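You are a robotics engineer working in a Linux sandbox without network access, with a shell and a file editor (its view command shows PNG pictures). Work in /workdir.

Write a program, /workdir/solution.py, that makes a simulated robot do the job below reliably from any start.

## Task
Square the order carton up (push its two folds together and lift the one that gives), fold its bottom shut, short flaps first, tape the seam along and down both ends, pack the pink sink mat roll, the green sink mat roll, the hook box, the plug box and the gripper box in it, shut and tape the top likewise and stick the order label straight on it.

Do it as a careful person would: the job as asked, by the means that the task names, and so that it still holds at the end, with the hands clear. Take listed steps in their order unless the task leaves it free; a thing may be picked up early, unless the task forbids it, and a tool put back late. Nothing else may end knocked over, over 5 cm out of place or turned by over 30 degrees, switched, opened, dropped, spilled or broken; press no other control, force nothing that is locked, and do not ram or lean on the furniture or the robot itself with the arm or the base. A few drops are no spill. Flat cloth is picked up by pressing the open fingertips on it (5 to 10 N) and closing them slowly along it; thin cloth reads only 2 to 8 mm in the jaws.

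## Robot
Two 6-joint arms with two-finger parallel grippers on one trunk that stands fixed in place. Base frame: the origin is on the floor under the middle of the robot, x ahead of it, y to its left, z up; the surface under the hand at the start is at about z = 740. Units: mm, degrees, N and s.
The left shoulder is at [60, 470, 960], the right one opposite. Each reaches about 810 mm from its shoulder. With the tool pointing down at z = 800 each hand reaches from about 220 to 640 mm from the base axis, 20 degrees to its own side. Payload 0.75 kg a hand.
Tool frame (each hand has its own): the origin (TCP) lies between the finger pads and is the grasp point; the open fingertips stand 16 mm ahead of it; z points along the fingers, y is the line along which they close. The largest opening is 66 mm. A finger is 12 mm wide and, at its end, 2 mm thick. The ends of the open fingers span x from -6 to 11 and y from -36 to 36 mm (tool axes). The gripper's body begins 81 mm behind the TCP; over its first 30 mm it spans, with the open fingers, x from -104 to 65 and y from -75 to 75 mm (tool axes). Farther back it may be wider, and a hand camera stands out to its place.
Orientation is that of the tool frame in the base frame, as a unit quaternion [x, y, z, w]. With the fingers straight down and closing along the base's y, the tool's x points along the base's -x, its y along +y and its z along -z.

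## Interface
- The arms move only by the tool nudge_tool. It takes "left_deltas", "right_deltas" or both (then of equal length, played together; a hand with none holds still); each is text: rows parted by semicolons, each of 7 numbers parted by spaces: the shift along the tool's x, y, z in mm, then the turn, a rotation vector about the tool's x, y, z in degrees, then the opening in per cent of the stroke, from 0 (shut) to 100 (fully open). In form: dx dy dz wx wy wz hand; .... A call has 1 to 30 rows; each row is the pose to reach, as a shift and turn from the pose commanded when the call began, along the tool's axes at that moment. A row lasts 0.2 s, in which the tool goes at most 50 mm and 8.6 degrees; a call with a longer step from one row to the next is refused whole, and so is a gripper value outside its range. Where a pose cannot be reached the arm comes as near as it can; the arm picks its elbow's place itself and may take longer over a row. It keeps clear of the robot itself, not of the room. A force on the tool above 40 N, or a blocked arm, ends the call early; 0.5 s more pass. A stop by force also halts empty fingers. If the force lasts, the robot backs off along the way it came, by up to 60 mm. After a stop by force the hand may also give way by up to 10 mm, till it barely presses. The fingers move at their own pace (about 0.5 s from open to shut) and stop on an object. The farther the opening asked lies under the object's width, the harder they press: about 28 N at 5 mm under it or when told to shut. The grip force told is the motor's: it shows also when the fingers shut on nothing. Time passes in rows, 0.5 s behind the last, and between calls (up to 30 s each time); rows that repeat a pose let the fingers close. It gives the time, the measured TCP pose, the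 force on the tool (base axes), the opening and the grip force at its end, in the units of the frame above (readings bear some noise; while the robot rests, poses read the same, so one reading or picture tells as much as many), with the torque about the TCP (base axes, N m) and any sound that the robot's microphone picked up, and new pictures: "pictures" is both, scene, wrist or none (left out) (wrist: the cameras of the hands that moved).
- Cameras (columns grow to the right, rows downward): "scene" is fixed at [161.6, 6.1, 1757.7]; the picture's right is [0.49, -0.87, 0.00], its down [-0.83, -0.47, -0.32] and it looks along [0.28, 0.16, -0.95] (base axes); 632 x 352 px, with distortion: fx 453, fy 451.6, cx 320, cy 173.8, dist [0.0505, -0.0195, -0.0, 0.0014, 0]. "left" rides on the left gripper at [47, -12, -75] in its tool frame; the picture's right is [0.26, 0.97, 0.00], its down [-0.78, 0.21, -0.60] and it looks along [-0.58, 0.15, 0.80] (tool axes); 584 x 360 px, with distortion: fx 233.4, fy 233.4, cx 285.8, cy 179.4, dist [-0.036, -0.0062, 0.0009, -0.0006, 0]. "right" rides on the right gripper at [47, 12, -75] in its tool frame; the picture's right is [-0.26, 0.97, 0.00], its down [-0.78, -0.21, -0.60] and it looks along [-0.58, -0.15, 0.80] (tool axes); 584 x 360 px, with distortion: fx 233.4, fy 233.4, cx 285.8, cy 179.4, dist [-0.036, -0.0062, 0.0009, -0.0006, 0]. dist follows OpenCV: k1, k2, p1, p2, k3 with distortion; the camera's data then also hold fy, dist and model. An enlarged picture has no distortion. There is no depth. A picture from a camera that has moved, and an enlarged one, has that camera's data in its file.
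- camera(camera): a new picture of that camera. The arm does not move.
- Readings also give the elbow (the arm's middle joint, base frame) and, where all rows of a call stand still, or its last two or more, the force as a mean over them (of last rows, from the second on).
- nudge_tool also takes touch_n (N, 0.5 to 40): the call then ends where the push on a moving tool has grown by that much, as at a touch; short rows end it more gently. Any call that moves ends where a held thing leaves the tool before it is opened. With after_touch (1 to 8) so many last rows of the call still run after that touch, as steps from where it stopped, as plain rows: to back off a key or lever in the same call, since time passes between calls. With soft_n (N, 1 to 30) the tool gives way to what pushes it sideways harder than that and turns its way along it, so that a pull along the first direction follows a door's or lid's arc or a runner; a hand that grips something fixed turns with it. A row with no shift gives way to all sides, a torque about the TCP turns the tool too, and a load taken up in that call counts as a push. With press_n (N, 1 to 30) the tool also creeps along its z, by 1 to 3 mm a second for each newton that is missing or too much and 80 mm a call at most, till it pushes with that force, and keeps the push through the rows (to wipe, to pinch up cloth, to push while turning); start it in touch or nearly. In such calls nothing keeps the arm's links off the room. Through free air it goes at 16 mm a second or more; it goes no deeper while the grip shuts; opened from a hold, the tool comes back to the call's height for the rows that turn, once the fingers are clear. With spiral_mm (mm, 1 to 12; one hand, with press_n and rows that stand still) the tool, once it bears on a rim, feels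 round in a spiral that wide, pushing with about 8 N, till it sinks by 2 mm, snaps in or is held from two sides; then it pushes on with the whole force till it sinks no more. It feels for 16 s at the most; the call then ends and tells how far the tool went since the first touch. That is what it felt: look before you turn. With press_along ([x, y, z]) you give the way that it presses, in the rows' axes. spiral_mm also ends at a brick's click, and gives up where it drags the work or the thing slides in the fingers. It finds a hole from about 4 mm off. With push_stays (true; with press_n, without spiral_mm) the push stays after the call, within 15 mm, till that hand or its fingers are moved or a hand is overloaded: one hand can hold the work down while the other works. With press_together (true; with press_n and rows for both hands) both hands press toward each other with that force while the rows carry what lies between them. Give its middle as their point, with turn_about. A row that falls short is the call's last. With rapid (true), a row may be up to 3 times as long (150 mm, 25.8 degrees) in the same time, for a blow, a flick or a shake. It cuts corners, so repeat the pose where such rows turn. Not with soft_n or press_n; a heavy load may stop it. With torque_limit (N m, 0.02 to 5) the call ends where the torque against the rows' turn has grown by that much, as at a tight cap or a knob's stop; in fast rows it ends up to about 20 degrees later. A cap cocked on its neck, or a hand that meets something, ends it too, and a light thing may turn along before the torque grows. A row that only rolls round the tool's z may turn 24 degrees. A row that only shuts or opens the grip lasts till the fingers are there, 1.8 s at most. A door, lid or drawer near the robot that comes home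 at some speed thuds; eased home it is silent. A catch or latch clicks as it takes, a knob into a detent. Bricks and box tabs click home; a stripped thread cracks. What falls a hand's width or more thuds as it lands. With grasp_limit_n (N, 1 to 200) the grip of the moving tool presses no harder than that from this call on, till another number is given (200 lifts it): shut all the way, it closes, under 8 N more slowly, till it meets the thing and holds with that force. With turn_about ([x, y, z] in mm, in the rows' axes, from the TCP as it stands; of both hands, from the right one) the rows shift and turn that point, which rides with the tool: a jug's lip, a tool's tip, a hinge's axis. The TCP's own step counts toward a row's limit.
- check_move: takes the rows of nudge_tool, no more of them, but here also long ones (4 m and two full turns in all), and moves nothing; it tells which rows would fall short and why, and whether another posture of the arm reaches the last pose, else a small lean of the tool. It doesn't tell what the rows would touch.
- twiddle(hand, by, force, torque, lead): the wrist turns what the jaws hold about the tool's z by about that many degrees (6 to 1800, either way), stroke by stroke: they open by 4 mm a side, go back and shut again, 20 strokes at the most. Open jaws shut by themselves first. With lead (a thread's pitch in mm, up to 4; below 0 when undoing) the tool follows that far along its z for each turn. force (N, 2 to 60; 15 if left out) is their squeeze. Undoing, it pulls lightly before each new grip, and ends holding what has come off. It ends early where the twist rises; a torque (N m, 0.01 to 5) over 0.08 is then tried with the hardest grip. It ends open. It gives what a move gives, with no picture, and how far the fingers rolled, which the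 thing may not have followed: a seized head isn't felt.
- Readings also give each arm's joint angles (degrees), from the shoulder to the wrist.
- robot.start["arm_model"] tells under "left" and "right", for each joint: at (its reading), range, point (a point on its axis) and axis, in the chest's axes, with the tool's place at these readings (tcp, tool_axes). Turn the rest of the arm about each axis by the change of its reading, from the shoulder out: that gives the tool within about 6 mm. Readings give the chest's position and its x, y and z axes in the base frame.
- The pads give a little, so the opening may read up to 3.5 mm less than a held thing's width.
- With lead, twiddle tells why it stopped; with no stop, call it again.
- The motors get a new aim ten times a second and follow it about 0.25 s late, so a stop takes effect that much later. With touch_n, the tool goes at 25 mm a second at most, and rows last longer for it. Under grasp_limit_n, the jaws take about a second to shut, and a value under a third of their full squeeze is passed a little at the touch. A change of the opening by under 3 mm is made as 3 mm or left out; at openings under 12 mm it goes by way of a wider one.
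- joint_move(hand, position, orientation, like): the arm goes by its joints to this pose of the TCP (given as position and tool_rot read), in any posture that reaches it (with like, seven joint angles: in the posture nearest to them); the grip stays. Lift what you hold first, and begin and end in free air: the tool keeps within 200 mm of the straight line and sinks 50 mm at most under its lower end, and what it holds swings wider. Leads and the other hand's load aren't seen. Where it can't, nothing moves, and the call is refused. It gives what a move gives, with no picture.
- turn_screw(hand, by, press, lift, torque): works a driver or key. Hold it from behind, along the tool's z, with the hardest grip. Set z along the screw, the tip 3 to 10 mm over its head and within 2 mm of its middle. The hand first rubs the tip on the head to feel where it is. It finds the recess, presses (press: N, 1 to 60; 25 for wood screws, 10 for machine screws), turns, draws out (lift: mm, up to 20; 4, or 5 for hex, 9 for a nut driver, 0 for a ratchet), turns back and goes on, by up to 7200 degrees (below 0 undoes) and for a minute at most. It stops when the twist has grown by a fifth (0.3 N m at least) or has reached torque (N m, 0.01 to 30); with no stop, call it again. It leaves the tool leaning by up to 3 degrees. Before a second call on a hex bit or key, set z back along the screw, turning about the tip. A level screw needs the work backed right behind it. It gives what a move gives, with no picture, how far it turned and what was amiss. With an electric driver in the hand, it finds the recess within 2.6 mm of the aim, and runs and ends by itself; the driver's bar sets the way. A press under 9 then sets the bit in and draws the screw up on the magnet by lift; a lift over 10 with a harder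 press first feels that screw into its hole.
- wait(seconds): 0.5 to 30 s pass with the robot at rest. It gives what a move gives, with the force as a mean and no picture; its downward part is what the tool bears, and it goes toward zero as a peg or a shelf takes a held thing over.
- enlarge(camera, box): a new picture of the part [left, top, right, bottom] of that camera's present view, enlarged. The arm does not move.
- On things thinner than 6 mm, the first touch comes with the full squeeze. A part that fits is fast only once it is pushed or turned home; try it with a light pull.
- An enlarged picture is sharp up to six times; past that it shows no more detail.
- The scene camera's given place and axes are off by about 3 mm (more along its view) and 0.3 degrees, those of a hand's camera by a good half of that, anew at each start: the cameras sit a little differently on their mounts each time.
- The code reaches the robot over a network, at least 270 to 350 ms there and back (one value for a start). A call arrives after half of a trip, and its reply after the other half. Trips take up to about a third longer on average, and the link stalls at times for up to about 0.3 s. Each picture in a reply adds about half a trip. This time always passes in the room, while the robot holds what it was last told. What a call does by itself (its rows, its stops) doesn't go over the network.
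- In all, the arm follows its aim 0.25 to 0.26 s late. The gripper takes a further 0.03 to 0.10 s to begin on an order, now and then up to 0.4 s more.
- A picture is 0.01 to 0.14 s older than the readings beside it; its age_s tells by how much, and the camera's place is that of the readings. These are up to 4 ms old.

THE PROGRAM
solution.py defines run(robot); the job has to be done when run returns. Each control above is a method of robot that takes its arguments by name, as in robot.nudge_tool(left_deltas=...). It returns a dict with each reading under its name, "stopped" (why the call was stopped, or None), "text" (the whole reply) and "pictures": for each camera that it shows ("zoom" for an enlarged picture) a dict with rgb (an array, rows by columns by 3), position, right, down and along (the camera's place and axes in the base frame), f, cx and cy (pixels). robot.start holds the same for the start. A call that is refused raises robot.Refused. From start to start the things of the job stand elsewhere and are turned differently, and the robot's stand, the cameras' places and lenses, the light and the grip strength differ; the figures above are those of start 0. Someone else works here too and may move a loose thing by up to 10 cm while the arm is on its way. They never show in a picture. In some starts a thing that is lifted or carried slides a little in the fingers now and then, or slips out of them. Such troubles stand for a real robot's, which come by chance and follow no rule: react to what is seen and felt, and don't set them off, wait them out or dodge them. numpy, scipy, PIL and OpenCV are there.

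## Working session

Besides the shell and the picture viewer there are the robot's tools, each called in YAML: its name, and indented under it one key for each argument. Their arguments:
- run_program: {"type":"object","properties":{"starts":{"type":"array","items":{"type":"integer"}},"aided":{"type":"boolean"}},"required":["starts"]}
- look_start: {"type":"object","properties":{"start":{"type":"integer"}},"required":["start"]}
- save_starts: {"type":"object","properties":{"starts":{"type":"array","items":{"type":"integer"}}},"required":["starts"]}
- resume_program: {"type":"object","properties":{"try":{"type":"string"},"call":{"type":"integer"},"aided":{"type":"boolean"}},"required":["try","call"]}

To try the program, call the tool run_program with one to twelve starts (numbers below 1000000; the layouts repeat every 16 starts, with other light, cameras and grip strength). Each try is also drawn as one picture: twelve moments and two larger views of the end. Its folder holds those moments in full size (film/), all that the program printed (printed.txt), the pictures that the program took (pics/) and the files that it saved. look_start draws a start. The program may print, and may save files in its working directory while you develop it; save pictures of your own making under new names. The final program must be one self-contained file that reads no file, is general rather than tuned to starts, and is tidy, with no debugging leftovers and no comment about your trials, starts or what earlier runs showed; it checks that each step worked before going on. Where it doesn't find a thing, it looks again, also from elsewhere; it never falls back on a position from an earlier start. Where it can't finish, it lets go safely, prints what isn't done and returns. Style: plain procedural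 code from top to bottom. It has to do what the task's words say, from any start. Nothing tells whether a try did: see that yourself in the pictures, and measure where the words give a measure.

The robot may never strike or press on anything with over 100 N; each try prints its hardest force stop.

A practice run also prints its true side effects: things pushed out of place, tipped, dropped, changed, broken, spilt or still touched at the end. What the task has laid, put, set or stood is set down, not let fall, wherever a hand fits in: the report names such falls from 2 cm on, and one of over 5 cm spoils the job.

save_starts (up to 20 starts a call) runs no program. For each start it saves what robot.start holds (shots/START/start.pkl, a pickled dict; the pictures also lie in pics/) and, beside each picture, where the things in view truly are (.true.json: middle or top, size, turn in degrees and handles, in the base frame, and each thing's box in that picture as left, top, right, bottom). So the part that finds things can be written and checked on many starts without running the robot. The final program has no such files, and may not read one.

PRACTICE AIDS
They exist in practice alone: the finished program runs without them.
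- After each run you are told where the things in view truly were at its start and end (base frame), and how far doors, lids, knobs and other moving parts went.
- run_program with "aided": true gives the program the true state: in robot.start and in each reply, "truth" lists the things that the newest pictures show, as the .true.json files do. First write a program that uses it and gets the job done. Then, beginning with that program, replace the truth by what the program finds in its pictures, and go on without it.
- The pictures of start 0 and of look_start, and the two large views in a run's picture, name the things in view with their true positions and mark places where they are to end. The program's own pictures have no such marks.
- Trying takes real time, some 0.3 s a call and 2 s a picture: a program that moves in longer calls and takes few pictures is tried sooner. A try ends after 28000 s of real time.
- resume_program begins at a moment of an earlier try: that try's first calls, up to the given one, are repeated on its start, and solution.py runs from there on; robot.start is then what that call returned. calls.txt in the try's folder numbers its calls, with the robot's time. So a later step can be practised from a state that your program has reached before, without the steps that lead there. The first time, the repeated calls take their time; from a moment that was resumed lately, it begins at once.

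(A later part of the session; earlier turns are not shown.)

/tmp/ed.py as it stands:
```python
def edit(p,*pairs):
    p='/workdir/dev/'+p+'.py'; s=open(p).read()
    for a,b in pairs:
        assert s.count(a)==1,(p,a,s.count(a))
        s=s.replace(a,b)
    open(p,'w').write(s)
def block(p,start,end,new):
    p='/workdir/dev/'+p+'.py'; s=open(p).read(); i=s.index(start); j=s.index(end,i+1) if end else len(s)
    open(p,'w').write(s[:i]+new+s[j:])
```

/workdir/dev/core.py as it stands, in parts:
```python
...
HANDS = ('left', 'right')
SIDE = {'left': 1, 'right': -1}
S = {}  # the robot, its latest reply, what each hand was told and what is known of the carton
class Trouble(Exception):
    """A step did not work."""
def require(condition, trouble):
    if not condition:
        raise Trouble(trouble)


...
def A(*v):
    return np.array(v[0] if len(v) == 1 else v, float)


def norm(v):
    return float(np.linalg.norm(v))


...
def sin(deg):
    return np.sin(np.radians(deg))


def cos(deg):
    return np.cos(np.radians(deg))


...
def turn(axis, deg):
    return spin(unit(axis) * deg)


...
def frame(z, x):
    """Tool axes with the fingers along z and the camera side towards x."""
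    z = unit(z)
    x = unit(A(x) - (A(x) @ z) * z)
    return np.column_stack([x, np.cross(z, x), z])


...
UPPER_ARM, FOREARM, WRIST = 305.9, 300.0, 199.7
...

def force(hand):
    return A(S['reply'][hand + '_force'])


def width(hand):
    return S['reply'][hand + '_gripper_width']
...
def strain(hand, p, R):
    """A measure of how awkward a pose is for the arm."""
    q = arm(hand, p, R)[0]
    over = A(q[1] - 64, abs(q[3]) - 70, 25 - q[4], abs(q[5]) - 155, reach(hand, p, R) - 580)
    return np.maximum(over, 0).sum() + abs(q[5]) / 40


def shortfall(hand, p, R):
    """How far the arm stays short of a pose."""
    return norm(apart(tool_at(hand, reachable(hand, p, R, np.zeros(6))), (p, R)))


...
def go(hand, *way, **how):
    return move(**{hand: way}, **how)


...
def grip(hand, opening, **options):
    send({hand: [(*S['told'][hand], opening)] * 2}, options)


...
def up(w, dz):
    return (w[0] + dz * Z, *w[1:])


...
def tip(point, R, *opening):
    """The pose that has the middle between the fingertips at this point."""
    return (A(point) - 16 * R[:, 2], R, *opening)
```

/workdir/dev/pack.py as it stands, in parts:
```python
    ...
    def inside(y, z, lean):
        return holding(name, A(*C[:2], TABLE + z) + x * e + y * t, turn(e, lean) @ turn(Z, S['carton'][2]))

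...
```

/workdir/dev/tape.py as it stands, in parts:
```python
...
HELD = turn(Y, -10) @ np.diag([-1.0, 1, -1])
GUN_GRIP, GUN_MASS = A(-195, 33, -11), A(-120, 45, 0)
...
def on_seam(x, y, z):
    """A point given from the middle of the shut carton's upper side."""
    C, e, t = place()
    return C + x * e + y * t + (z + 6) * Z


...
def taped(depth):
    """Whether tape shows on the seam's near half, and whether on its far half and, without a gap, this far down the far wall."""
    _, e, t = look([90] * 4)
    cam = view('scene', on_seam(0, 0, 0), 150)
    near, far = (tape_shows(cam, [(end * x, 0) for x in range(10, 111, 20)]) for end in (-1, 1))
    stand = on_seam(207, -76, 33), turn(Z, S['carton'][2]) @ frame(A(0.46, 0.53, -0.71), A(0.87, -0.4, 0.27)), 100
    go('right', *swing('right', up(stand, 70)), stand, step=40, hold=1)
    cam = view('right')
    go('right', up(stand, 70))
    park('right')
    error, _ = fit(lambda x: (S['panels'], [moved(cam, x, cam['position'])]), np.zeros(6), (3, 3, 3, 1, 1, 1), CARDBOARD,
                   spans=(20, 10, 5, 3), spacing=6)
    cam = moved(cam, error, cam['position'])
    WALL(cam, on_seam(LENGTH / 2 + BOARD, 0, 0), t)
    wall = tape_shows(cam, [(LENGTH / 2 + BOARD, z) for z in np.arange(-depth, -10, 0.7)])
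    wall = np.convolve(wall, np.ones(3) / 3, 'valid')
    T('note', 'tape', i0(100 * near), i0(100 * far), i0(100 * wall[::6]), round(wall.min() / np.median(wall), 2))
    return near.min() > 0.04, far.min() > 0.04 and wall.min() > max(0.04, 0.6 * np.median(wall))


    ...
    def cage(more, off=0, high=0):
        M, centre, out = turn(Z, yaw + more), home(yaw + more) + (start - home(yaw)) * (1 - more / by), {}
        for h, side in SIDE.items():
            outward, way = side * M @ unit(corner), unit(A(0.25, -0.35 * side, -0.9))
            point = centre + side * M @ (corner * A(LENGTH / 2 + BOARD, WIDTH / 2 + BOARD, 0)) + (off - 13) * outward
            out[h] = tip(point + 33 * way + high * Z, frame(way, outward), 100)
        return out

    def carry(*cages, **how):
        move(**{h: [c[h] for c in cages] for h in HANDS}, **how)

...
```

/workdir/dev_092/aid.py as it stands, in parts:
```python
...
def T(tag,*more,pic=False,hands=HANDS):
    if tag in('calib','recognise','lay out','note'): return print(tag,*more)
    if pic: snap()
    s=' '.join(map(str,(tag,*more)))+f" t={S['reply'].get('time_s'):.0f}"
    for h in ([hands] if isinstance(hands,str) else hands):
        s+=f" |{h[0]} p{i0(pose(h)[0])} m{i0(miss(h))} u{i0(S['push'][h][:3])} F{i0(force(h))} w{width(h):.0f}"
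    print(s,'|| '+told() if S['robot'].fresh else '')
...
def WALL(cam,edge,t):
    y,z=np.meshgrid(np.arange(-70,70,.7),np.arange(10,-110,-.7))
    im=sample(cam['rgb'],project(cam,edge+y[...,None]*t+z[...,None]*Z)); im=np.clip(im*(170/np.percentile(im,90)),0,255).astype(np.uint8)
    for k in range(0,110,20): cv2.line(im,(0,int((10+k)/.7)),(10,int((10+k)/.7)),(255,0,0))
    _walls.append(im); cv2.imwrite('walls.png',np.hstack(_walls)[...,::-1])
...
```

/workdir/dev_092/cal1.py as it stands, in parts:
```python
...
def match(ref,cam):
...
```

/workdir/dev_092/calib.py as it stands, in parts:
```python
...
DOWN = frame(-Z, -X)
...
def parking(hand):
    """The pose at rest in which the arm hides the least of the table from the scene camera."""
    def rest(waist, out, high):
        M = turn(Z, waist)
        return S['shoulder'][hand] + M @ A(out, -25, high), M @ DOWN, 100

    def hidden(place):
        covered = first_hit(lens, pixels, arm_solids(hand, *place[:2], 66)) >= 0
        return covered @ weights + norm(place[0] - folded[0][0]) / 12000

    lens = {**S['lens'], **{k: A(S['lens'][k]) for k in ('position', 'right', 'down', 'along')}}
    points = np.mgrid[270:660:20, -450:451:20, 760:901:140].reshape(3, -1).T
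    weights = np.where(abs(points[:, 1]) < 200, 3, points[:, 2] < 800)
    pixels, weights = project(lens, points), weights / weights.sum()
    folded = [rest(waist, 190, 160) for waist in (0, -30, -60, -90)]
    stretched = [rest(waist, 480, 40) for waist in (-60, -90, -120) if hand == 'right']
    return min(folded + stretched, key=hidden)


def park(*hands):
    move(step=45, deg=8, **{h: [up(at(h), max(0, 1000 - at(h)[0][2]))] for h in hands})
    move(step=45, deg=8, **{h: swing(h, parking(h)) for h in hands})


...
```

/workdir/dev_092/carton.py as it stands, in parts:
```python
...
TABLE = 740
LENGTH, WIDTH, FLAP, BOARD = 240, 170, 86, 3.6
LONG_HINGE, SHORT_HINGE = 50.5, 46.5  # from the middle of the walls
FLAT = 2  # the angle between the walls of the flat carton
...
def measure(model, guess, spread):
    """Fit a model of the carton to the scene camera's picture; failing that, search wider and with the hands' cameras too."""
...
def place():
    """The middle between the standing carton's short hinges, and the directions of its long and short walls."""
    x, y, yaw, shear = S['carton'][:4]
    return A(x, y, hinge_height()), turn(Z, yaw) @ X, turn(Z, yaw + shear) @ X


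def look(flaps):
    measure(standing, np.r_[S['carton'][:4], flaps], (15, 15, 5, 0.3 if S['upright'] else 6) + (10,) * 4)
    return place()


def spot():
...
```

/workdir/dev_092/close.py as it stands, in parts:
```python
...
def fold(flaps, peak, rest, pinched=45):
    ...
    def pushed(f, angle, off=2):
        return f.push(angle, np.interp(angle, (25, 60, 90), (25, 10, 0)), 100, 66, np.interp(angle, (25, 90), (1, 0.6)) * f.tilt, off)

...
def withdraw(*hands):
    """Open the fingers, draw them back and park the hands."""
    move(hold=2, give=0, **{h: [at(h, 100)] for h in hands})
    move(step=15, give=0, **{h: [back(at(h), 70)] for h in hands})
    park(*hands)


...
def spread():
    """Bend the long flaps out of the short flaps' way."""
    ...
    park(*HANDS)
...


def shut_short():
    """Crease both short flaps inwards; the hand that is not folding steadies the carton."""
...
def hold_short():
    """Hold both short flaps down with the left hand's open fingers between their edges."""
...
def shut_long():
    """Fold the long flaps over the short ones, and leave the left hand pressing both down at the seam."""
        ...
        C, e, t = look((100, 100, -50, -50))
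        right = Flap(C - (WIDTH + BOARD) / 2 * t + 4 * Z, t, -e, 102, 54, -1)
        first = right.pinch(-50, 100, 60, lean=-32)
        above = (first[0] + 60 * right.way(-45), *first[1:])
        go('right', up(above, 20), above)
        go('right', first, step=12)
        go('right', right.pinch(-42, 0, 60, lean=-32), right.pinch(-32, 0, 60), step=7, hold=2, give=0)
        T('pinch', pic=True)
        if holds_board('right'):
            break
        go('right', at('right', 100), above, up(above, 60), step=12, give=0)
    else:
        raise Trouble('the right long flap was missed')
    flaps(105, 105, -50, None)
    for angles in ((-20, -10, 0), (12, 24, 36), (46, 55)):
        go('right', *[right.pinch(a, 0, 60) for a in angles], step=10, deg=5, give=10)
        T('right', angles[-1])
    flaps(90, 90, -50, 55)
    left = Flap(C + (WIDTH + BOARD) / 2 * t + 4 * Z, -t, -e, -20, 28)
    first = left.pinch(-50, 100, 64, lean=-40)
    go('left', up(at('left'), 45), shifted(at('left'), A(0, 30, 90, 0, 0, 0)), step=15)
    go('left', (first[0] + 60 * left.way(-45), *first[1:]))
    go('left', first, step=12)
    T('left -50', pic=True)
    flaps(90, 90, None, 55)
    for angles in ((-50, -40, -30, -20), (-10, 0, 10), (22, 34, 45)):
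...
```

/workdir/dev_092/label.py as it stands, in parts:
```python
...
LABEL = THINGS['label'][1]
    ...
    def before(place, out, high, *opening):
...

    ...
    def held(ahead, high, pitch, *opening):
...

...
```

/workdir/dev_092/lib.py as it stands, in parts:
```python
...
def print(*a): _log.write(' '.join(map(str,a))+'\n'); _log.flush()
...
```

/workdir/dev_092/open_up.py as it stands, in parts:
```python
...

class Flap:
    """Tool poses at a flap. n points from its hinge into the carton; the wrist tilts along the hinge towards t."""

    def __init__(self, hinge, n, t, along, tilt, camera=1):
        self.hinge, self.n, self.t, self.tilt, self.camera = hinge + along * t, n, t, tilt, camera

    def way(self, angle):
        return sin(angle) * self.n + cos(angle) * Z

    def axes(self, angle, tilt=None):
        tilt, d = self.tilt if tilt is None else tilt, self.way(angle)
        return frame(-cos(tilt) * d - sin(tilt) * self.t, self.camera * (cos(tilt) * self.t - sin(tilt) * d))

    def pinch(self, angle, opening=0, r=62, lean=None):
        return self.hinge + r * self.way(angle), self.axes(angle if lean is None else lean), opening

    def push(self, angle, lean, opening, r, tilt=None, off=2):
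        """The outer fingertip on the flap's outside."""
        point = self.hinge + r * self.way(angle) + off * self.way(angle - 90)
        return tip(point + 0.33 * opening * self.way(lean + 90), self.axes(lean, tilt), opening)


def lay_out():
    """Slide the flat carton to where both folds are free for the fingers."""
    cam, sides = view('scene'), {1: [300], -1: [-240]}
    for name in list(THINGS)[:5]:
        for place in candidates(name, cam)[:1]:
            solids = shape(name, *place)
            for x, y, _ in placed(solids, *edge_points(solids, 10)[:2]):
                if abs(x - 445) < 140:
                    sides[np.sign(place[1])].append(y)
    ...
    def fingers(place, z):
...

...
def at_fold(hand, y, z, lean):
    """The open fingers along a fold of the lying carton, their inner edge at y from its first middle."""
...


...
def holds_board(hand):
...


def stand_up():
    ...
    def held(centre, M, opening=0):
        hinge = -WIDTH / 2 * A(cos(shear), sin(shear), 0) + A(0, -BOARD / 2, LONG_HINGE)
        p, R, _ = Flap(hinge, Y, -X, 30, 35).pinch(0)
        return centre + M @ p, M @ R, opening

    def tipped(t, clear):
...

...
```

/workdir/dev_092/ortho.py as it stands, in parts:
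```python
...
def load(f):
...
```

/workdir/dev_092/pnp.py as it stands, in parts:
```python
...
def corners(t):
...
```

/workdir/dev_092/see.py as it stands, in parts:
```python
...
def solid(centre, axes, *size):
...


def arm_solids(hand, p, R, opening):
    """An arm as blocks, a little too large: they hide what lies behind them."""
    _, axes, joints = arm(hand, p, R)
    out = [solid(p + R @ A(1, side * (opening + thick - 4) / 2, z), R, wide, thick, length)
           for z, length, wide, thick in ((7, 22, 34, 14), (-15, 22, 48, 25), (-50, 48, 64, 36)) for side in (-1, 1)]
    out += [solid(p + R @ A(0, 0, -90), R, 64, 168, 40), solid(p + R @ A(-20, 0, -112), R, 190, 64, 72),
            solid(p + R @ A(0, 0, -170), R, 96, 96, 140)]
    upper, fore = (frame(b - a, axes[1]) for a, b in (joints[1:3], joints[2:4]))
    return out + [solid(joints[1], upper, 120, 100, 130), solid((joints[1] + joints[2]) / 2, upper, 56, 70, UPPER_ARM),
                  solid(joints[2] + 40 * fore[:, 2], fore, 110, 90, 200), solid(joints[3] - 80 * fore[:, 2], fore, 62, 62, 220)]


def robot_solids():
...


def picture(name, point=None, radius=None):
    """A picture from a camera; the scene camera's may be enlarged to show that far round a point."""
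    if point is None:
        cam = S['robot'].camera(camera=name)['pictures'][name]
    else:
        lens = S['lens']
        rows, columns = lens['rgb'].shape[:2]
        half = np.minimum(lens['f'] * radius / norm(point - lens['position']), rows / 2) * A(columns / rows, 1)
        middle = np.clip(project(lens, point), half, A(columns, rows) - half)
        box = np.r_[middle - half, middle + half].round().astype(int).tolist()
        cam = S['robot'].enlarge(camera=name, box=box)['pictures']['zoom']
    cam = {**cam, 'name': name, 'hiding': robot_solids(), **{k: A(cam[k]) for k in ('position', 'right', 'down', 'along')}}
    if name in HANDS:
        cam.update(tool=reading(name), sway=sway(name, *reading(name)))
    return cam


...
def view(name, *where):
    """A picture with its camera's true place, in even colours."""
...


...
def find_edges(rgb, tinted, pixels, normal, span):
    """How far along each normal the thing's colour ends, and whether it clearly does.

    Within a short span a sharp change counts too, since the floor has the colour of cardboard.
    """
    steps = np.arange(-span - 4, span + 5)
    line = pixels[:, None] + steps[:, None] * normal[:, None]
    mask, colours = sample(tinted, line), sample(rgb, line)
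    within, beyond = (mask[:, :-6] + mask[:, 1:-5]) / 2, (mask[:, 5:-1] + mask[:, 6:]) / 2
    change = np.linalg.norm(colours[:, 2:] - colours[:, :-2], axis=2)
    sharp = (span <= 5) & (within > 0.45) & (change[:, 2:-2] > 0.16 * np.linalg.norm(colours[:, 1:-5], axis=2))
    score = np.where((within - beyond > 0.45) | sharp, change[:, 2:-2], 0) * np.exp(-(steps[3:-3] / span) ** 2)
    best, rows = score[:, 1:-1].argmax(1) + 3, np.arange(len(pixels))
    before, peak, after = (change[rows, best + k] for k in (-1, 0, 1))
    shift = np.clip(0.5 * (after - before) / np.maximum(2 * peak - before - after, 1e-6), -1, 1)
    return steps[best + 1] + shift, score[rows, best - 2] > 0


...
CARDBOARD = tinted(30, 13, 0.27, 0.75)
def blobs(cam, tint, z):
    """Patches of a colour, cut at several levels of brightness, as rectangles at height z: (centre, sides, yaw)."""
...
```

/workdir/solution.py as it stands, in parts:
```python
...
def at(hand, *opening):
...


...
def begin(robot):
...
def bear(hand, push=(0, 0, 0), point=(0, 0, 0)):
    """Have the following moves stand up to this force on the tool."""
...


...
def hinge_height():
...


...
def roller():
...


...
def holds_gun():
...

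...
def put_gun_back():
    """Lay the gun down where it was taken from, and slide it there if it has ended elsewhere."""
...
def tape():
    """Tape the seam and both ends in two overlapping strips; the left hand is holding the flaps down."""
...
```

```bash
cd /workdir && python3 - <<'E'
import re,glob,collections,numpy as np
R=collections.defaultdict(list)
for f in glob.glob('runs/09[02]_*/log.txt'):
    for l in open(f):
        m=re.match(r'  look standing \[(.*?)\] -> \[(.*?)\] \[(.*?)\] \[\[(\d+),(\d+)\]\]',l)
        if m:
            g=np.array(eval(m[1])); fl=np.array(eval(m[3])); s=int(m[4])/(int(m[5])+20)
            R[tuple(g[4:])].append((*fl,eval(m[2])[3],s))
for k,v in R.items():
    v=np.array(v); print(k,len(v),'min',v.min(0).round(2),'max',v.max(0).round(2),'share<.5:',(v[:,-1]<.5).sum())
E
python3 -c "import black" ; python3 -c "import pyflakes"; awk 'length>120' $(for f in $(cat dev/parts); do echo dev/$f.py; done) | grep -v " T(" | wc -l
```

```text
(np.int64(0), np.int64(0), np.int64(0), np.int64(0)) 45 min [-2.   -1.   -2.   -2.   79.6   0.73] max [ 5.    2.    6.    4.   90.1   0.92] share<.5: 0
(np.int64(0), np.int64(0), np.int64(-50), np.int64(-50)) 43 min [ -2.    -1.   -57.   -58.    86.6    0.72] max [  4.     1.   -52.   -46.    90.2    0.92] share<.5: 0
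(np.int64(66), np.int64(66), np.int64(-50), np.int64(-50)) 43 min [ 61.    63.   -56.   -60.    87.6    0.64] max [ 67.    67.   -49.   -43.    90.7    0.87] share<.5: 0
(np.int64(100), np.int64(100), np.int64(-50), np.int64(-50)) 43 min [ 91.    92.   -57.   -58.    88.1    0.13] max [104.   103.   -50.   -50.    91.3    0.86] share<.5: 1
(np.int64(90), np.int64(90), np.int64(90), np.int64(90)) 326 min [89.  89.  85.  86.  85.5  0.5] max [90.   90.   96.   91.   91.4   0.85] share<.5: 0
(np.int64(0), np.int64(0), np.int64(-18), np.int64(-18)) 141 min [ -1.    -2.   -22.   -22.    90.     0.12] max [  2.     2.   -14.   -15.    90.9    0.88] share<.5: 1
36Traceback (most recent call last):
  File "<string>", line 1, in <module>
    import black
ModuleNotFoundError: No module named 'black'
Traceback (most recent call last):
  File "<string>", line 1, in <module>
    import pyflakes
ModuleNotFoundError: No module named 'pyflakes'
```

```bash
cd /workdir && python3 - <<'E'
import sys,re; sys.path.insert(0,'/tmp')
from ed import *
block('open_up','class Flap:','def lay_out','''def flap(hinge, inward, along, shift, tilt, camera=1):
    """A place on a flap's hinge. There the wrist tilts along the hinge, with its camera ahead (1) or behind (-1)."""
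    return {'hinge': hinge + shift * along, 'inward': inward, 'along': along, 'tilt': tilt, 'camera': camera}


def flap_way(f, angle):
    return sin(angle) * f['inward'] + cos(angle) * Z


def flap_axes(f, angle, tilted=1):
    tilt, way = tilted * f['tilt'], flap_way(f, angle)
    return frame(-cos(tilt) * way - sin(tilt) * f['along'], f['camera'] * (cos(tilt) * f['along'] - sin(tilt) * way))


def pinch(f, angle, opening=0, r=62, lean=None):
    """The fingers on both sides of the flap."""
    return f['hinge'] + r * flap_way(f, angle), flap_axes(f, angle if lean is None else lean), opening


def push(f, angle, lean, opening, r, tilted=1, off=2):
    """The outer fingertip on the flap's outside."""
    point = f['hinge'] + r * flap_way(f, angle) + off * flap_way(f, angle - 90)
    return tip(point + 0.33 * opening * flap_way(f, lean + 90), flap_axes(f, lean, tilted), opening)


''')
edit('open_up',("Flap(hinge, Y, -X, 30, 35).pinch(0)","pinch(flap(hinge, Y, -X, 30, 35), 0)"),
("""        if holds_board('right'):
            break
        grip('right', 85)
        go('right', before, up(before, 140), step=15, give=0)
        park('right')
    else:
        raise Trouble('the bottom flap was missed')
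    go('right', *[tipped(t, 14) for t in np.linspace(0, 1, 7)], step=15, deg=5, give=0)
    T('tipped', pic=True)
""","""        if holds_board('right'):
            go('right', *[tipped(t, 14) for t in np.linspace(0, 1, 7)], step=15, deg=5, give=0)
            T('tipped', pic=True)
        if holds_board('right'):
            break
        withdraw('right')
    else:
        raise Trouble('the carton could not be lifted by its flap')
"""))
p='/workdir/dev/close.py'; s=open(p).read()
s=s.replace('Flap(','flap(')
s=re.sub(r'\b(f|near|far|right|left)\.(pinch|push)\(',r'\2(\1, ',s)
s=re.sub(r'\b(right|left)\.way\(',r'flap_way(\1, ',s)
s=s.replace("np.interp(angle, (25, 90), (1, 0.6)) * f.tilt","np.interp(angle, (25, 90), (1, 0.6))")
open(p,'w').write(s)
edit('carton',('''def look(flaps):
    measure(standing, np.r_[S['carton'][:4], flaps], (15, 15, 5, 0.3 if S['upright'] else 6) + (10,) * 4)
''','''def look(flaps):
    """Measure the standing carton, and check that its flaps stand at about these angles."""
    seen = measure(standing, np.r_[S['carton'][:4], flaps], (15, 15, 5, 0.3 if S['upright'] else 6) + (10,) * 4)
    require(abs(seen[4:] - flaps).max() < 28, 'the flaps do not stand as they should')
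'''))
E
grep -n "\bpush\b" dev/core.py dev/tape.py dev/pack.py dev/label.py dev/open_up.py | cut -c1-160; grep -n "\bflap\b\|pinch\b" dev/*.py | grep -v '^dev/e\|^dev/v' | grep -E '^dev/(core|see|carton|calib|things|tape|pack|label|main)\.py' | cut -c1-120
```

```text
dev/core.py:137:    for push, point in S['loads'][hand].values():
dev/core.py:138:        dq -= YIELD * (np.cross(p + R @ point - points, push) * axes).sum(1) / 1000
dev/core.py:177:    for key in ('heading', 'trim', 'push'):
dev/core.py:262:    corrected up to `fix` times. In touch, at most `give` mm of it are added as a push.
dev/core.py:267:            S['push'][h] = np.zeros(6)
dev/core.py:275:            ahead = lead(h, p, R, S['heading'][h]) + S['trim'][h] + S['push'][h]
dev/core.py:285:            S['aim'][h], S['push'][h], S['trim'][h] = pose(h), np.zeros(6), np.zeros(6)
dev/core.py:293:            push = S['push'][h] + error
dev/core.py:294:            S['push'][h] = np.r_[limited(push[:3], give), limited(push[3:], give / 8)]
dev/core.py:317:def bear(hand, push=(0, 0, 0), point=(0, 0, 0)):
dev/core.py:319:    S['loads'][hand]['touch'] = A(push), A(point)
dev/tape.py:41:    """Measure with the hand's own camera how the gun sits in the fingers; it shifts there a little at every push."""
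dev/tape.py:238:    On the upright carton the lowest push stays above the end of the bottom's strip.
dev/open_up.py:24:def push(f, angle, lean, opening, r, tilted=1, off=2):
dev/label.py:42:    """Lay the label on the left long flap, far end first, and press it down all over."""
```

```bash
cd /workdir && sed -i -E 's/\bpinch\(/pinching(/g; s/\bpush\(/pushing(/g' dev/open_up.py dev/close.py && cat > mk.py <<'E'
# builds the final solution.py from dev/, without the debugging statements
import ast,sys,builtins
src=open('dev/head.py').read()+''.join(open(f'dev/{f}.py').read() for f in open('dev/parts').read().split() if f!='main')+open('dev/final.py').read()
DEBUG={'T','LOOK','ck','flaps','snap','hcam','WALL'}
def debug(n):
    if isinstance(n,ast.Expr) and isinstance(n.value,ast.Call) and isinstance(n.value.func,ast.Name):
        f=n.value.func.id
        return f in DEBUG or (f=='print' and isinstance(n.value.args[0],ast.Constant) and n.value.args[0].value in('REACH','MISS','STOP'))
    return isinstance(n,ast.If) and not n.orelse and all(map(debug,n.body))
drop=set()
for n in ast.walk(ast.parse(src)):
    if isinstance(n,ast.stmt) and debug(n): drop|=set(range(n.lineno,n.end_lineno+1))
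out=''.join(l for k,l in enumerate(src.splitlines(True),1) if k not in drop)
t=ast.parse(out); defs=set(dir(builtins))
for n in ast.walk(t):
    if isinstance(n,(ast.FunctionDef,ast.ClassDef)): defs.add(n.name)
    elif isinstance(n,ast.Name) and isinstance(n.ctx,ast.Store): defs.add(n.id)
    elif isinstance(n,ast.arg): defs.add(n.arg)
    elif isinstance(n,ast.alias): defs.add((n.asname or n.name).split('.')[0])
    elif isinstance(n,ast.ExceptHandler) and n.name: defs.add(n.name)
loads={n.id for n in ast.walk(t) if isinstance(n,ast.Name) and isinstance(n.ctx,ast.Load)}
print('undefined',loads-defs)
print('unused top',[n.name for n in t.body if isinstance(n,ast.FunctionDef) and n.name not in loads],
      [x.id for n in t.body if isinstance(n,ast.Assign) for x in ast.walk(n) if isinstance(x,ast.Name) and isinstance(x.ctx,ast.Store) and x.id not in loads])
for f in t.body:
    if isinstance(f,ast.FunctionDef):
        ld={n.id for n in ast.walk(f) if isinstance(n,ast.Name) and isinstance(n.ctx,ast.Load)}
        un={n.id for n in ast.walk(f) if isinstance(n,ast.Name) and isinstance(n.ctx,ast.Store)}|{n.arg for n in ast.walk(f) if isinstance(n,ast.arg)}
        if un-ld-{'_'}: print('unused in',f.name,un-ld-{'_'})
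open(sys.argv[1] if len(sys.argv)>1 else 'solution.py','w').write(out)
print(len(out.splitlines()),'lines;',sum(len(l)>120 for l in out.splitlines()),'long')
E
cat > dev/head.py <<'E'
"""Pack an order: open the carton, shut and tape its bottom, fill it, shut and tape its top, and label it.

Things are found by fitting their outlines to the cameras' pictures. The arms are soft, so their sag, friction
and joint errors are modelled and made up for. Units are mm, degrees and N; a pose is (position, axes[, opening]).
"""
E
cat > dev/final.py <<'E'


# ---------------------------------------------------------------- the job

def seal():
    """Shut the upper end, short flaps first, and tape it."""
    spread()
    shut_short()
    hold_short()
    shut_long()
    tape()


def let_go():
    """Put the tape gun back if it is held, open the fingers and lift both hands clear."""
    S['loads']['left'].clear()
    withdraw('left')
    if 'gun' in S['loads']['right'] and holds_gun():
        bear('right')
        go('right', up(at('right'), max(0, hinge_height() + 40 - roller()[2])), step=10, give=0)
        put_gun_back()
    S['loads']['right'].clear()
    withdraw('right')


def run(robot):
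    begin(robot)
    steps = [('find the carton', calibrate), ('square the carton up', square_up), ('stand it bottom up', stand_up),
             ('shut and tape the bottom', seal), ('turn the carton over', turn_over), ('pack the goods', pack),
             ('shut and tape the top', seal), ('stick the label on', stick_label)]
    for k, (name, step) in enumerate(steps):
        try:
            step()
        except (Trouble, robot.Refused) as trouble:
            print(f'Stopped, as {trouble}. Not done: ' + '; '.join(left for left, _ in steps[k:]) + '.')
            with contextlib.suppress(Trouble, robot.Refused):
                let_go()
            return
        print(f'Done: {name}.')
E
python3 mk.py /tmp/final.py; awk 'length>120{print NR": "$0}' /tmp/final.py
```

```text
undefined set()
unused top ['force', 'run'] []
unused in taped {'e', 't'}
1828 lines; 34 long
390:                   solid(joints[2] + 40 * fore[:, 2], fore, 110, 90, 200), solid(joints[3] - 80 * fore[:, 2], fore, 62, 62, 220)]
408:     cam = {**cam, 'name': name, 'hiding': robot_solids(), **{k: A(cam[k]) for k in ('position', 'right', 'down', 'along')}}
507:             offset, clear = find_edges(*image, pixels, normal, span) if len(chosen) else (np.zeros(0), np.zeros(0, bool))
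606:     """Fit a model of the carton to the scene camera's picture; failing that, search wider and with the hands' cameras too."""
713:         for centre, _, yaw in sorted(patches, key=lambda patch: norm(patch[1] - A(LENGTH + WIDTH, 2 * (FLAP + LONG_HINGE))))[:5]:
759:     for centre, sides, yaw in sorted(blobs(cam, tint, TABLE + height), key=lambda blob: norm(blob[1] - size[:2] - size[2] / 4)):
761:         if fitting and 220 < centre[0] < 800 and -80 < side * centre[1] < 600 and all(norm(centre - other[:2]) > 15 for other in out):
778:         close = view('scene', A(*guess[:2], TABLE + 30), 200 if name == 'tape gun' else 120) if cam['name'] == 'scene' else cam
868:         return {h: [tip(A(*place[:2], z) + turn(Z, place[2]) @ (SIDE[h] * 125 * Y), turn(X, -10 * SIDE[h]) @ DOWN, 0)] for h in HANDS}
907:     right = at_fold('right', fold - LENGTH - WIDTH * cos(angle) - 2 * sin(angle), rise + WIDTH * (sin(angle) - sin(FLAT)),
964:         return at_fold('right', fold - LENGTH - WIDTH * cos(angle) - 3 - off, WIDTH * sin(angle), np.interp(angle, (100, 125), (5, 15)))
968:     move(step=8, give=0, left=[at_fold('left', fold + 30, 32, 36), at_fold('left', fold + 85, 75, 36)], right=[on_wall(106), on_wall(112)])
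995:         return held(centre + (TABLE + clear + abs(M[2]) @ A(0, WIDTH / 2 * sin(shear) + BOARD, FLAP + LONG_HINGE)) * Z, M)
1034:         return pushing(f, angle, np.interp(angle, (25, 60, 90), (25, 10, 0)), 100, 66, np.interp(angle, (25, 90), (1, 0.6)), off)
1040:     together(flaps, lambda f: [*[pushed(f, a, 10) for a in range(peak - 20, rest - 11, -10)], up(pushed(f, rest - 10, 10), 30)], step=15)
1053:         return {h: flap(C + SIDE[h] * (WIDTH + BOARD) / 2 * t + 4 * Z, SIDE[h] * np.cross(Z, e), -e, 0, 10) for h in HANDS}
1156:     move(left=[pushing(left, 53, -20, 100, 60), pushing(left, 61, -7, 100, 58)], right=[pinching(right, a, 0, 60) for a in (58, 59)],
1175:     """The gun's roller and axes in the tool frame, when it has slid, swivelled and pried the fingers apart by this much."""
1220:     fits = [fit(lambda x: (standing(*x, *rest), cams), known + A(dx, 0, 0), (12, 8, 3), CARDBOARD, spans=(40, 25, 15, 8, 4), spacing=8)
1266:         S['loads']['right']['gun'] = -4.5 * Z * min(1, 0.6 + angle / 150) * (angle > 0), HELD @ (GUN_MASS - GUN_GRIP) * min(1, angle / 62)
1464:     """Whether tape shows on the seam's near half, and whether on its far half and, without a gap, this far down the far wall."""
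1473:     error, _ = fit(lambda x: (S['panels'], [moved(cam, x, cam['position'])]), np.zeros(6), (3, 3, 3, 1, 1, 1), CARDBOARD,
1482:     """Turn the shut carton to this yaw on its spot, stroke by stroke, with two opposite corners between the open fingers."""
1513:         carry(*map(cage, np.linspace(0, by + slack * np.sign(by), abs(by) // 8 + 2)[1:]), cage(by), step=10, deg=4, give=0)
1550: # For each article: the hand, where it is to lie in the carton, where it is held along its length, and the tilt towards the robot.
1558: HAND_CORNERS = A([[0, 80, -73], [0, -80, -73], [-110, 0, -90], [72, 0, -73], [-55, 40, -82], [-55, -40, -82], [36, 40, -73], [36, -40, -73]])
1627:             crowding = max(0, (A(170, 125) - abs(corners[:, :2] - S['carton'][:2])).min(1).max()) + max(0, corners[:, 0].max() - 690)
1628:             cost = 2 * crowding + lean / 2 + sum(strain(hand, q, R) + 5 * shortfall(hand, q, R) for q in (p, p + 120 * axes[:, 2]))
1650:     way = [inside(15 * SIDE[hand], 230, -15 * SIDE[hand]), inside(0.2 * y, 130, 0.2 * lean), inside(0.7 * y, floor + 35, 0.8 * lean)]
1652:             and go(hand, *way[1:], step=15, fix=1) and go(hand, inside(y, floor + 6, lean), inside(y, floor - 2, lean), step=6, hold=1, give=0))
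1732:     go('left', before(place, 10, 10), before(place, 30, 25), before(place, 100, 70), before(place, 160, 170), step=8, give=0)
1747:         seen, ((found, shown),) = fit(lambda x: (drooping(A(*x[:2], edge[2] + 65), x[2], 10), cams), goal, (10, 10, 8), pale,
1788:     seen, ((found, shown),) = fit(lambda x: ([solid(A(*x[:2], edge[2]), turn(Z, x[2]), *LABEL)], cams), goal, (10, 10, 8), pale, spacing=6)
1789:     require(found > 0.7 * shown and (abs(seen - goal) < (15, 8, 4)).all(), 'the label is not stuck straight on the carton')
```

```bash
cd /workdir && python3 - <<'E'
import sys,re; sys.path.insert(0,'/tmp')
from ed import *
edit('see',
("""    return out + [solid(joints[1], upper, 120, 100, 130), solid((joints[1] + joints[2]) / 2, upper, 56, 70, UPPER_ARM),
                  solid(joints[2] + 40 * fore[:, 2], fore, 110, 90, 200), solid(joints[3] - 80 * fore[:, 2], fore, 62, 62, 220)]""",
"""    return out + [solid(joints[1], upper, 120, 100, 130), solid((joints[1] + joints[2]) / 2, upper, 56, 70, UPPER_ARM),
                  solid(joints[2] + 40 * fore[:, 2], fore, 110, 90, 200),
                  solid(joints[3] - 80 * fore[:, 2], fore, 62, 62, 220)]"""),
("""    cam = {**cam, 'name': name, 'hiding': robot_solids(), **{k: A(cam[k]) for k in ('position', 'right', 'down', 'along')}}""",
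"""    cam = {**with_arrays(cam), 'name': name, 'hiding': robot_solids()}"""),
("""def picture(name,""","""def with_arrays(cam):
    return {**cam, **{k: A(cam[k]) for k in ('position', 'right', 'down', 'along')}}


def picture(name,"""),
("""            offset, clear = find_edges(*image, pixels, normal, span) if len(chosen) else (np.zeros(0), np.zeros(0, bool))""",
"""            offset, clear = find_edges(*image, pixels, normal, span)"""),
("""    steps = np.arange(-span - 4, span + 5)
""","""    if not len(pixels):
        return np.zeros(0), np.zeros(0, bool)
    steps = np.arange(-span - 4, span + 5)
"""))
edit('carton',("""Fit a model of the carton to the scene camera's picture; failing that, search wider and with the hands' cameras too.""","""Fit a model of the carton to the scene camera's picture; failing that, search wider and with all cameras."""))
edit('calib',("""    lens = {**S['lens'], **{k: A(S['lens'][k]) for k in ('position', 'right', 'down', 'along')}}""","""    lens = with_arrays(S['lens'])"""),
("""        for centre, _, yaw in sorted(patches, key=lambda patch: norm(patch[1] - A(LENGTH + WIDTH, 2 * (FLAP + LONG_HINGE))))[:5]:""",
"""        patches.sort(key=lambda patch: norm(patch[1] - A(LENGTH + WIDTH, 2 * (FLAP + LONG_HINGE))))
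        for centre, _, yaw in patches[:5]:"""))
edit('things',("""    for centre, sides, yaw in sorted(blobs(cam, tint, TABLE + height), key=lambda blob: norm(blob[1] - size[:2] - size[2] / 4)):
""","""    patches = sorted(blobs(cam, tint, TABLE + height), key=lambda patch: norm(patch[1] - size[:2] - size[2] / 4))
    for centre, sides, yaw in patches:
"""),
("""        if fitting and 220 < centre[0] < 800 and -80 < side * centre[1] < 600 and all(norm(centre - other[:2]) > 15 for other in out):
""","""        on_its_side = 220 < centre[0] < 800 and -80 < side * centre[1] < 600
        if fitting and on_its_side and all(norm(centre - other[:2]) > 15 for other in out):
"""),
("""        close = view('scene', A(*guess[:2], TABLE + 30), 200 if name == 'tape gun' else 120) if cam['name'] == 'scene' else cam
""","""        radius = 200 if name == 'tape gun' else 120
        close = view('scene', A(*guess[:2], TABLE + 30), radius) if cam['name'] == 'scene' else cam
"""))
edit('open_up',("""        return {h: [tip(A(*place[:2], z) + turn(Z, place[2]) @ (SIDE[h] * 125 * Y), turn(X, -10 * SIDE[h]) @ DOWN, 0)] for h in HANDS}""",
"""        return {h: [tip(A(*place[:2], z) + turn(Z, place[2]) @ (side * 125 * Y), turn(X, -10 * side) @ DOWN, 0)]
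                for h, side in SIDE.items()}"""),
("""    right = at_fold('right', fold - LENGTH - WIDTH * cos(angle) - 2 * sin(angle), rise + WIDTH * (sin(angle) - sin(FLAT)),
                    np.interp(angle, (40, 100, 125), (20, 5, 15)))""",
"""    right = at_fold('right', fold - LENGTH - WIDTH * cos(angle) - 2 * sin(angle),
                    rise + WIDTH * (sin(angle) - sin(FLAT)), np.interp(angle, (40, 100, 125), (20, 5, 15)))"""),
("""WIDTH * cos(angle) - 3 - off, WIDTH * sin(angle), np.interp(angle, (100, 125), (5, 15)))""","""WIDTH * cos(angle) - 3 - off, WIDTH * sin(angle),
                       np.interp(angle, (100, 125), (5, 15)))"""),
("""at_fold('left', fold + 85, 75, 36)], right=""","""at_fold('left', fold + 85, 75, 36)],
         right="""),
("""        return held(centre + (TABLE + clear + abs(M[2]) @ A(0, WIDTH / 2 * sin(shear) + BOARD, FLAP + LONG_HINGE)) * Z, M)""",
"""        high = clear + abs(M[2]) @ A(0, WIDTH / 2 * sin(shear) + BOARD, FLAP + LONG_HINGE)
        return held(centre + (TABLE + high) * Z, M)"""))
edit('close',("""        return pushing(f, angle, np.interp(angle, (25, 60, 90), (25, 10, 0)), 100, 66, np.interp(angle, (25, 90), (1, 0.6)), off)""",
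"""        lean, tilted = np.interp(angle, (25, 60, 90), (25, 10, 0)), np.interp(angle, (25, 90), (1, 0.6))
        return pushing(f, angle, lean, 100, 66, tilted, off)"""),
("""range(peak - 20, rest - 11, -10)], up(pushed""","""range(peak - 20, rest - 11, -10)],
                               up(pushed"""),
("""        return {h: flap(C + SIDE[h] * (WIDTH + BOARD) / 2 * t + 4 * Z, SIDE[h] * np.cross(Z, e), -e, 0, 10) for h in HANDS}""",
"""        return {h: flap(C + side * (WIDTH + BOARD) / 2 * t + 4 * Z, side * np.cross(Z, e), -e, 0, 10)
                for h, side in SIDE.items()}"""),
("""pushing(left, 61, -7, 100, 58)], right=[pinching(right, a, 0, 60) for a in (58, 59)],
         step=8""","""pushing(left, 61, -7, 100, 58)],
         right=[pinching(right, a, 0, 60) for a in (58, 59)], step=8"""))
edit('tape',("""The gun's roller and axes in the tool frame, when it has slid, swivelled and pried the fingers apart by this much.""","""The gun's roller and axes in the tool frame; `seat` is how far it has slid, swivelled and pried the jaws."""),
("""(12, 8, 3), CARDBOARD, spans=(40, 25, 15, 8, 4), spacing=8)
            for dx in (0, -40)]""","""(12, 8, 3), CARDBOARD,
                spans=(40, 25, 15, 8, 4), spacing=8) for dx in (0, -40)]"""),
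("""        S['loads']['right']['gun'] = -4.5 * Z * min(1, 0.6 + angle / 150) * (angle > 0), HELD @ (GUN_MASS - GUN_GRIP) * min(1, angle / 62)""",
"""        weight = -4.5 * Z * min(1, 0.6 + angle / 150) * (angle > 0)
        S['loads']['right']['gun'] = weight, HELD @ (GUN_MASS - GUN_GRIP) * min(1, angle / 62)"""),
("""Whether tape shows on the seam's near half, and whether on its far half and, without a gap, this far down the far wall.""","""Whether tape shows on the seam's near half, and whether on its far half and this far down the far wall."""),
("""    _, e, t = look([90] * 4)
    cam = view('scene', on_seam(0, 0, 0), 150)""","""    look([90] * 4)
    cam = view('scene', on_seam(0, 0, 0), 150)"""),
("WALL(cam, on_seam(LENGTH / 2 + BOARD, 0, 0), t)","WALL(cam, on_seam(LENGTH / 2 + BOARD, 0, 0), place()[2])"),
("""np.zeros(6), (3, 3, 3, 1, 1, 1), CARDBOARD,
                   spans""","""np.zeros(6), (3, 3, 3, 1, 1, 1),
                   CARDBOARD, spans"""),
("""Turn the shut carton to this yaw on its spot, stroke by stroke, with two opposite corners between the open fingers.""","""Turn the shut carton to this yaw, stroke by stroke, with two opposite corners between the open fingers."""),
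("""        carry(*map(cage, np.linspace(0, by + slack * np.sign(by), abs(by) // 8 + 2)[1:]), cage(by), step=10, deg=4, give=0)""",
"""        angles = np.linspace(0, by + slack * np.sign(by), abs(by) // 8 + 2)[1:]
        carry(*map(cage, angles), cage(by), step=10, deg=4, give=0)"""))
edit('pack',("""# For each article: the hand, where it is to lie in the carton, where it is held along its length, and the tilt towards the robot.""",
"""# For each article: the hand, its place in the carton, the grasp along its length, and the hand's tilt to the robot."""),
("""[72, 0, -73], [-55""","""[72, 0, -73],
                  [-55"""),
("""            crowding = max(0, (A(170, 125) - abs(corners[:, :2] - S['carton'][:2])).min(1).max()) + max(0, corners[:, 0].max() - 690)
            cost = 2 * crowding + lean / 2 + sum(strain(hand, q, R) + 5 * shortfall(hand, q, R) for q in (p, p + 120 * axes[:, 2]))
""","""            in_flaps = (A(170, 125) - abs(corners[:, :2] - S['carton'][:2])).min(1).max()
            awkward = sum(strain(hand, q, R) + 5 * shortfall(hand, q, R) for q in (p, p + 120 * axes[:, 2]))
            cost = 2 * max(0, in_flaps) + 2 * max(0, corners[:, 0].max() - 690) + lean / 2 + awkward
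"""),
("""inside(0.2 * y, 130, 0.2 * lean), inside(0.7""","""inside(0.2 * y, 130, 0.2 * lean),
           inside(0.7"""),
("""step=15, fix=1) and go(hand, inside(y, floor + 6""","""step=15, fix=1)
            and go(hand, inside(y, floor + 6"""))
edit('label',("""    go('left', before(place, 10, 10), before(place, 30, 25), before(place, 100, 70), before(place, 160, 170), step=8, give=0)""",
"""    go('left', *[before(place, *off) for off in ((10, 10), (30, 25), (100, 70), (160, 170))], step=8, give=0)"""),
("""x[2], 10), cams), goal, (10, 10, 8), pale,
                                      spans""","""x[2], 10), cams), goal,
                                      (10, 10, 8), pale, spans"""),
("""*LABEL)], cams), goal, (10, 10, 8), pale, spacing=6)""","""*LABEL)], cams), goal,
                                  (10, 10, 8), pale, spacing=6)"""),
("""'the label is not stuck straight on the carton'""","""'the label is not stuck on straight'"""))
edit('core',("""def force(hand):
    return A(S['reply'][hand + '_force'])


""",""))
open('/workdir/dev/aid.py','a').write("def force(hand): return A(S['reply'][hand + '_force'])\n")
E
python3 mk.py /tmp/final.py; awk 'length>120{print NR": "$0}' /tmp/final.py; cat dev/dry.py | head -40
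```

```text
undefined set()
unused top ['run'] []
1849 lines; 0 long
"""dry run: exec this after core+aid+steps; fake robot that follows exactly and reports clearances"""
import itertools,sys,builtins
from scipy.spatial import cKDTree
print=builtins.print
def boxpts(lo,hi,step=10):
    g=[np.linspace(l,h,max(2,int(np.ceil((h-l)/step))+1)) for l,h in zip(lo,hi)]
    P=np.array(list(itertools.product(*g))); on=((P==lo)|(P==hi)).any(1); return P[on]
_pc={}
def parts(h,g):
    if (h,g) in _pc: return _pc[h,g]
    s=SIDE[h]; w=33*g/100; out={}; F=[]
    for z in np.arange(16,-74,-6.):
        t=min(1,(16-z)/66); x0,x1=-6-24*t,11+19*t; th=2+30*t
        for x in np.linspace(x0,x1,5):
            for y in (0,th/2,th): F.append((x,w+y,z))
    F=np.array(F); out['f']=np.vstack([F,F*[1,-1,1]])
    out['rail']=boxpts((-25,-76,-105),(25,76,-73))
    out['d405']=np.vstack([boxpts((-104,-22,-140),(-60,22,-90)),boxpts((-60,-15,-135),(-25,15,-105))])
    out['cam']=boxpts((25,-12*s-12,-100),(68,-12*s+12,-72))
    out['body']=boxpts((-35,-35,-235),(35,35,-105),14)
    _pc[h,g]=out; return out
_fa=boxpts((-22,-25,-300),(22,25,0),16)
GUNHELD=HELD; CARRIED={}
def cloud(h,p,R,g=0):
    out={k:v@R.T+p for k,v in {**parts(h,g),**CARRIED.get(h,{})}.items()}
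    q,ax,pt=arm(h,p,R); out['arm']=_fa@frame(ax[3],Z+.01*X).T+pt[3]
    return out
def boxdist(P,c,M,half):
    d=np.abs((P-c)@M)-half; return (np.linalg.norm(np.maximum(d,0),axis=1)+np.minimum(d.max(1),0)).min()
def panels(C,ang,M=np.eye(3)):
    out={}
    for k,n,dist,half,dz,a in (('near',X,122,81,0,ang[0]),('far',-X,122,81,0,ang[1]),('left',-Y,86.5,121,4,ang[2]),('right',Y,86.5,121,4,ang[3])):
        n=M@n; H=C-n*dist+dz*Z; t=np.cross(Z,n)
        if a is not None:
            d=sin(a)*n+cos(a)*Z
            out[k+'F']=(H+43*d,np.column_stack([d,t,np.cross(d,t)]),A(43,half,2))
        out[k+'W']=(H-50*Z,np.column_stack([Z,t,n]),A(50,half+4,2))
    return out
ROOM={'table':(A(600,0,690),np.eye(3),A(335,600,50)),'plat':(A(0,0,700),np.eye(3),A(185,600,133)),'leaf':(A(734,-20,872),turn(Y,36),A(3,210,165))}
DRY={'C':A(400,0,923),'ang':[0,0,-50,-50],'lim':12}
```

```bash
cd /workdir && cat > /tmp/g.py <<'E'
import pickle,glob,json,numpy as np
new={}; exec(open('/tmp/final.py').read(),new)
old={}
for f in open('/workdir/dev/parts').read().split(): exec(open(f'/workdir/dev_092/{f}.py').read(),old)
ck=pickle.load(open('/workdir/runs/092_start50/ck_plug.pkl','rb')); ck['carton'][:3]=378,5,0
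for m in (old,new): m['S'].update(ck)
P={'gripper box':[(543,-245,88),(533,-231,5),(518,-221,173),(561,-235,-12),(547,-227,6),(541,-266,25),(530,-230,0),(581,-220,-1),(557,-159,-6)],
'hook box':[(349,-274,10),(350,-241,-23),(345,-230,0),(295,-224,79),(323,-220,5),(375,-235,-18),(350,-157,-23)],'plug box':[(463,-256,7),(440,-230,0),(450,-229,22),(500,-243,11)],
'pink sink mat roll':[(434,317,11),(464,300,11),(410,310,0),(510,293,-5),(519,307,4),(448,290,-10),(372,313,7)],'green sink mat roll':[(459,410,-4),(446,405,-18),(503,373,5),(363,403,6),(457,407,16)]}
for n,ps in P.items():
  for p in ps:
    a,b=(m['best_grasp'](n,np.array(p,float)) for m in (old,new)); h=new['GOODS'][n][0]
    d=np.linalg.norm(new['apart'](a,b))
    if d>1: print(n,p,[new['arm'](h,*x[:2])[0].round().tolist() for x in (a,b)])
E
python3 /tmp/g.py; python3 mk.py; cp solution.py final_093.py
```

```text
gripper box (543, -245, 88) [[21.0, 58.0, 64.0, 8.0, 56.0, 109.0], [29.0, 66.0, 48.0, -6.0, 70.0, -57.0]]
gripper box (530, -230, 0) [[25.0, 69.0, 42.0, 3.0, 76.0, 24.0], [22.0, 66.0, 49.0, 13.0, 69.0, 16.0]]
gripper box (557, -159, -6) [[28.0, 59.0, 63.0, 20.0, 43.0, -157.0], [35.0, 66.0, 48.0, -5.0, 61.0, -137.0]]
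undefined set()
unused top ['run'] []
1849 lines; 0 long
```

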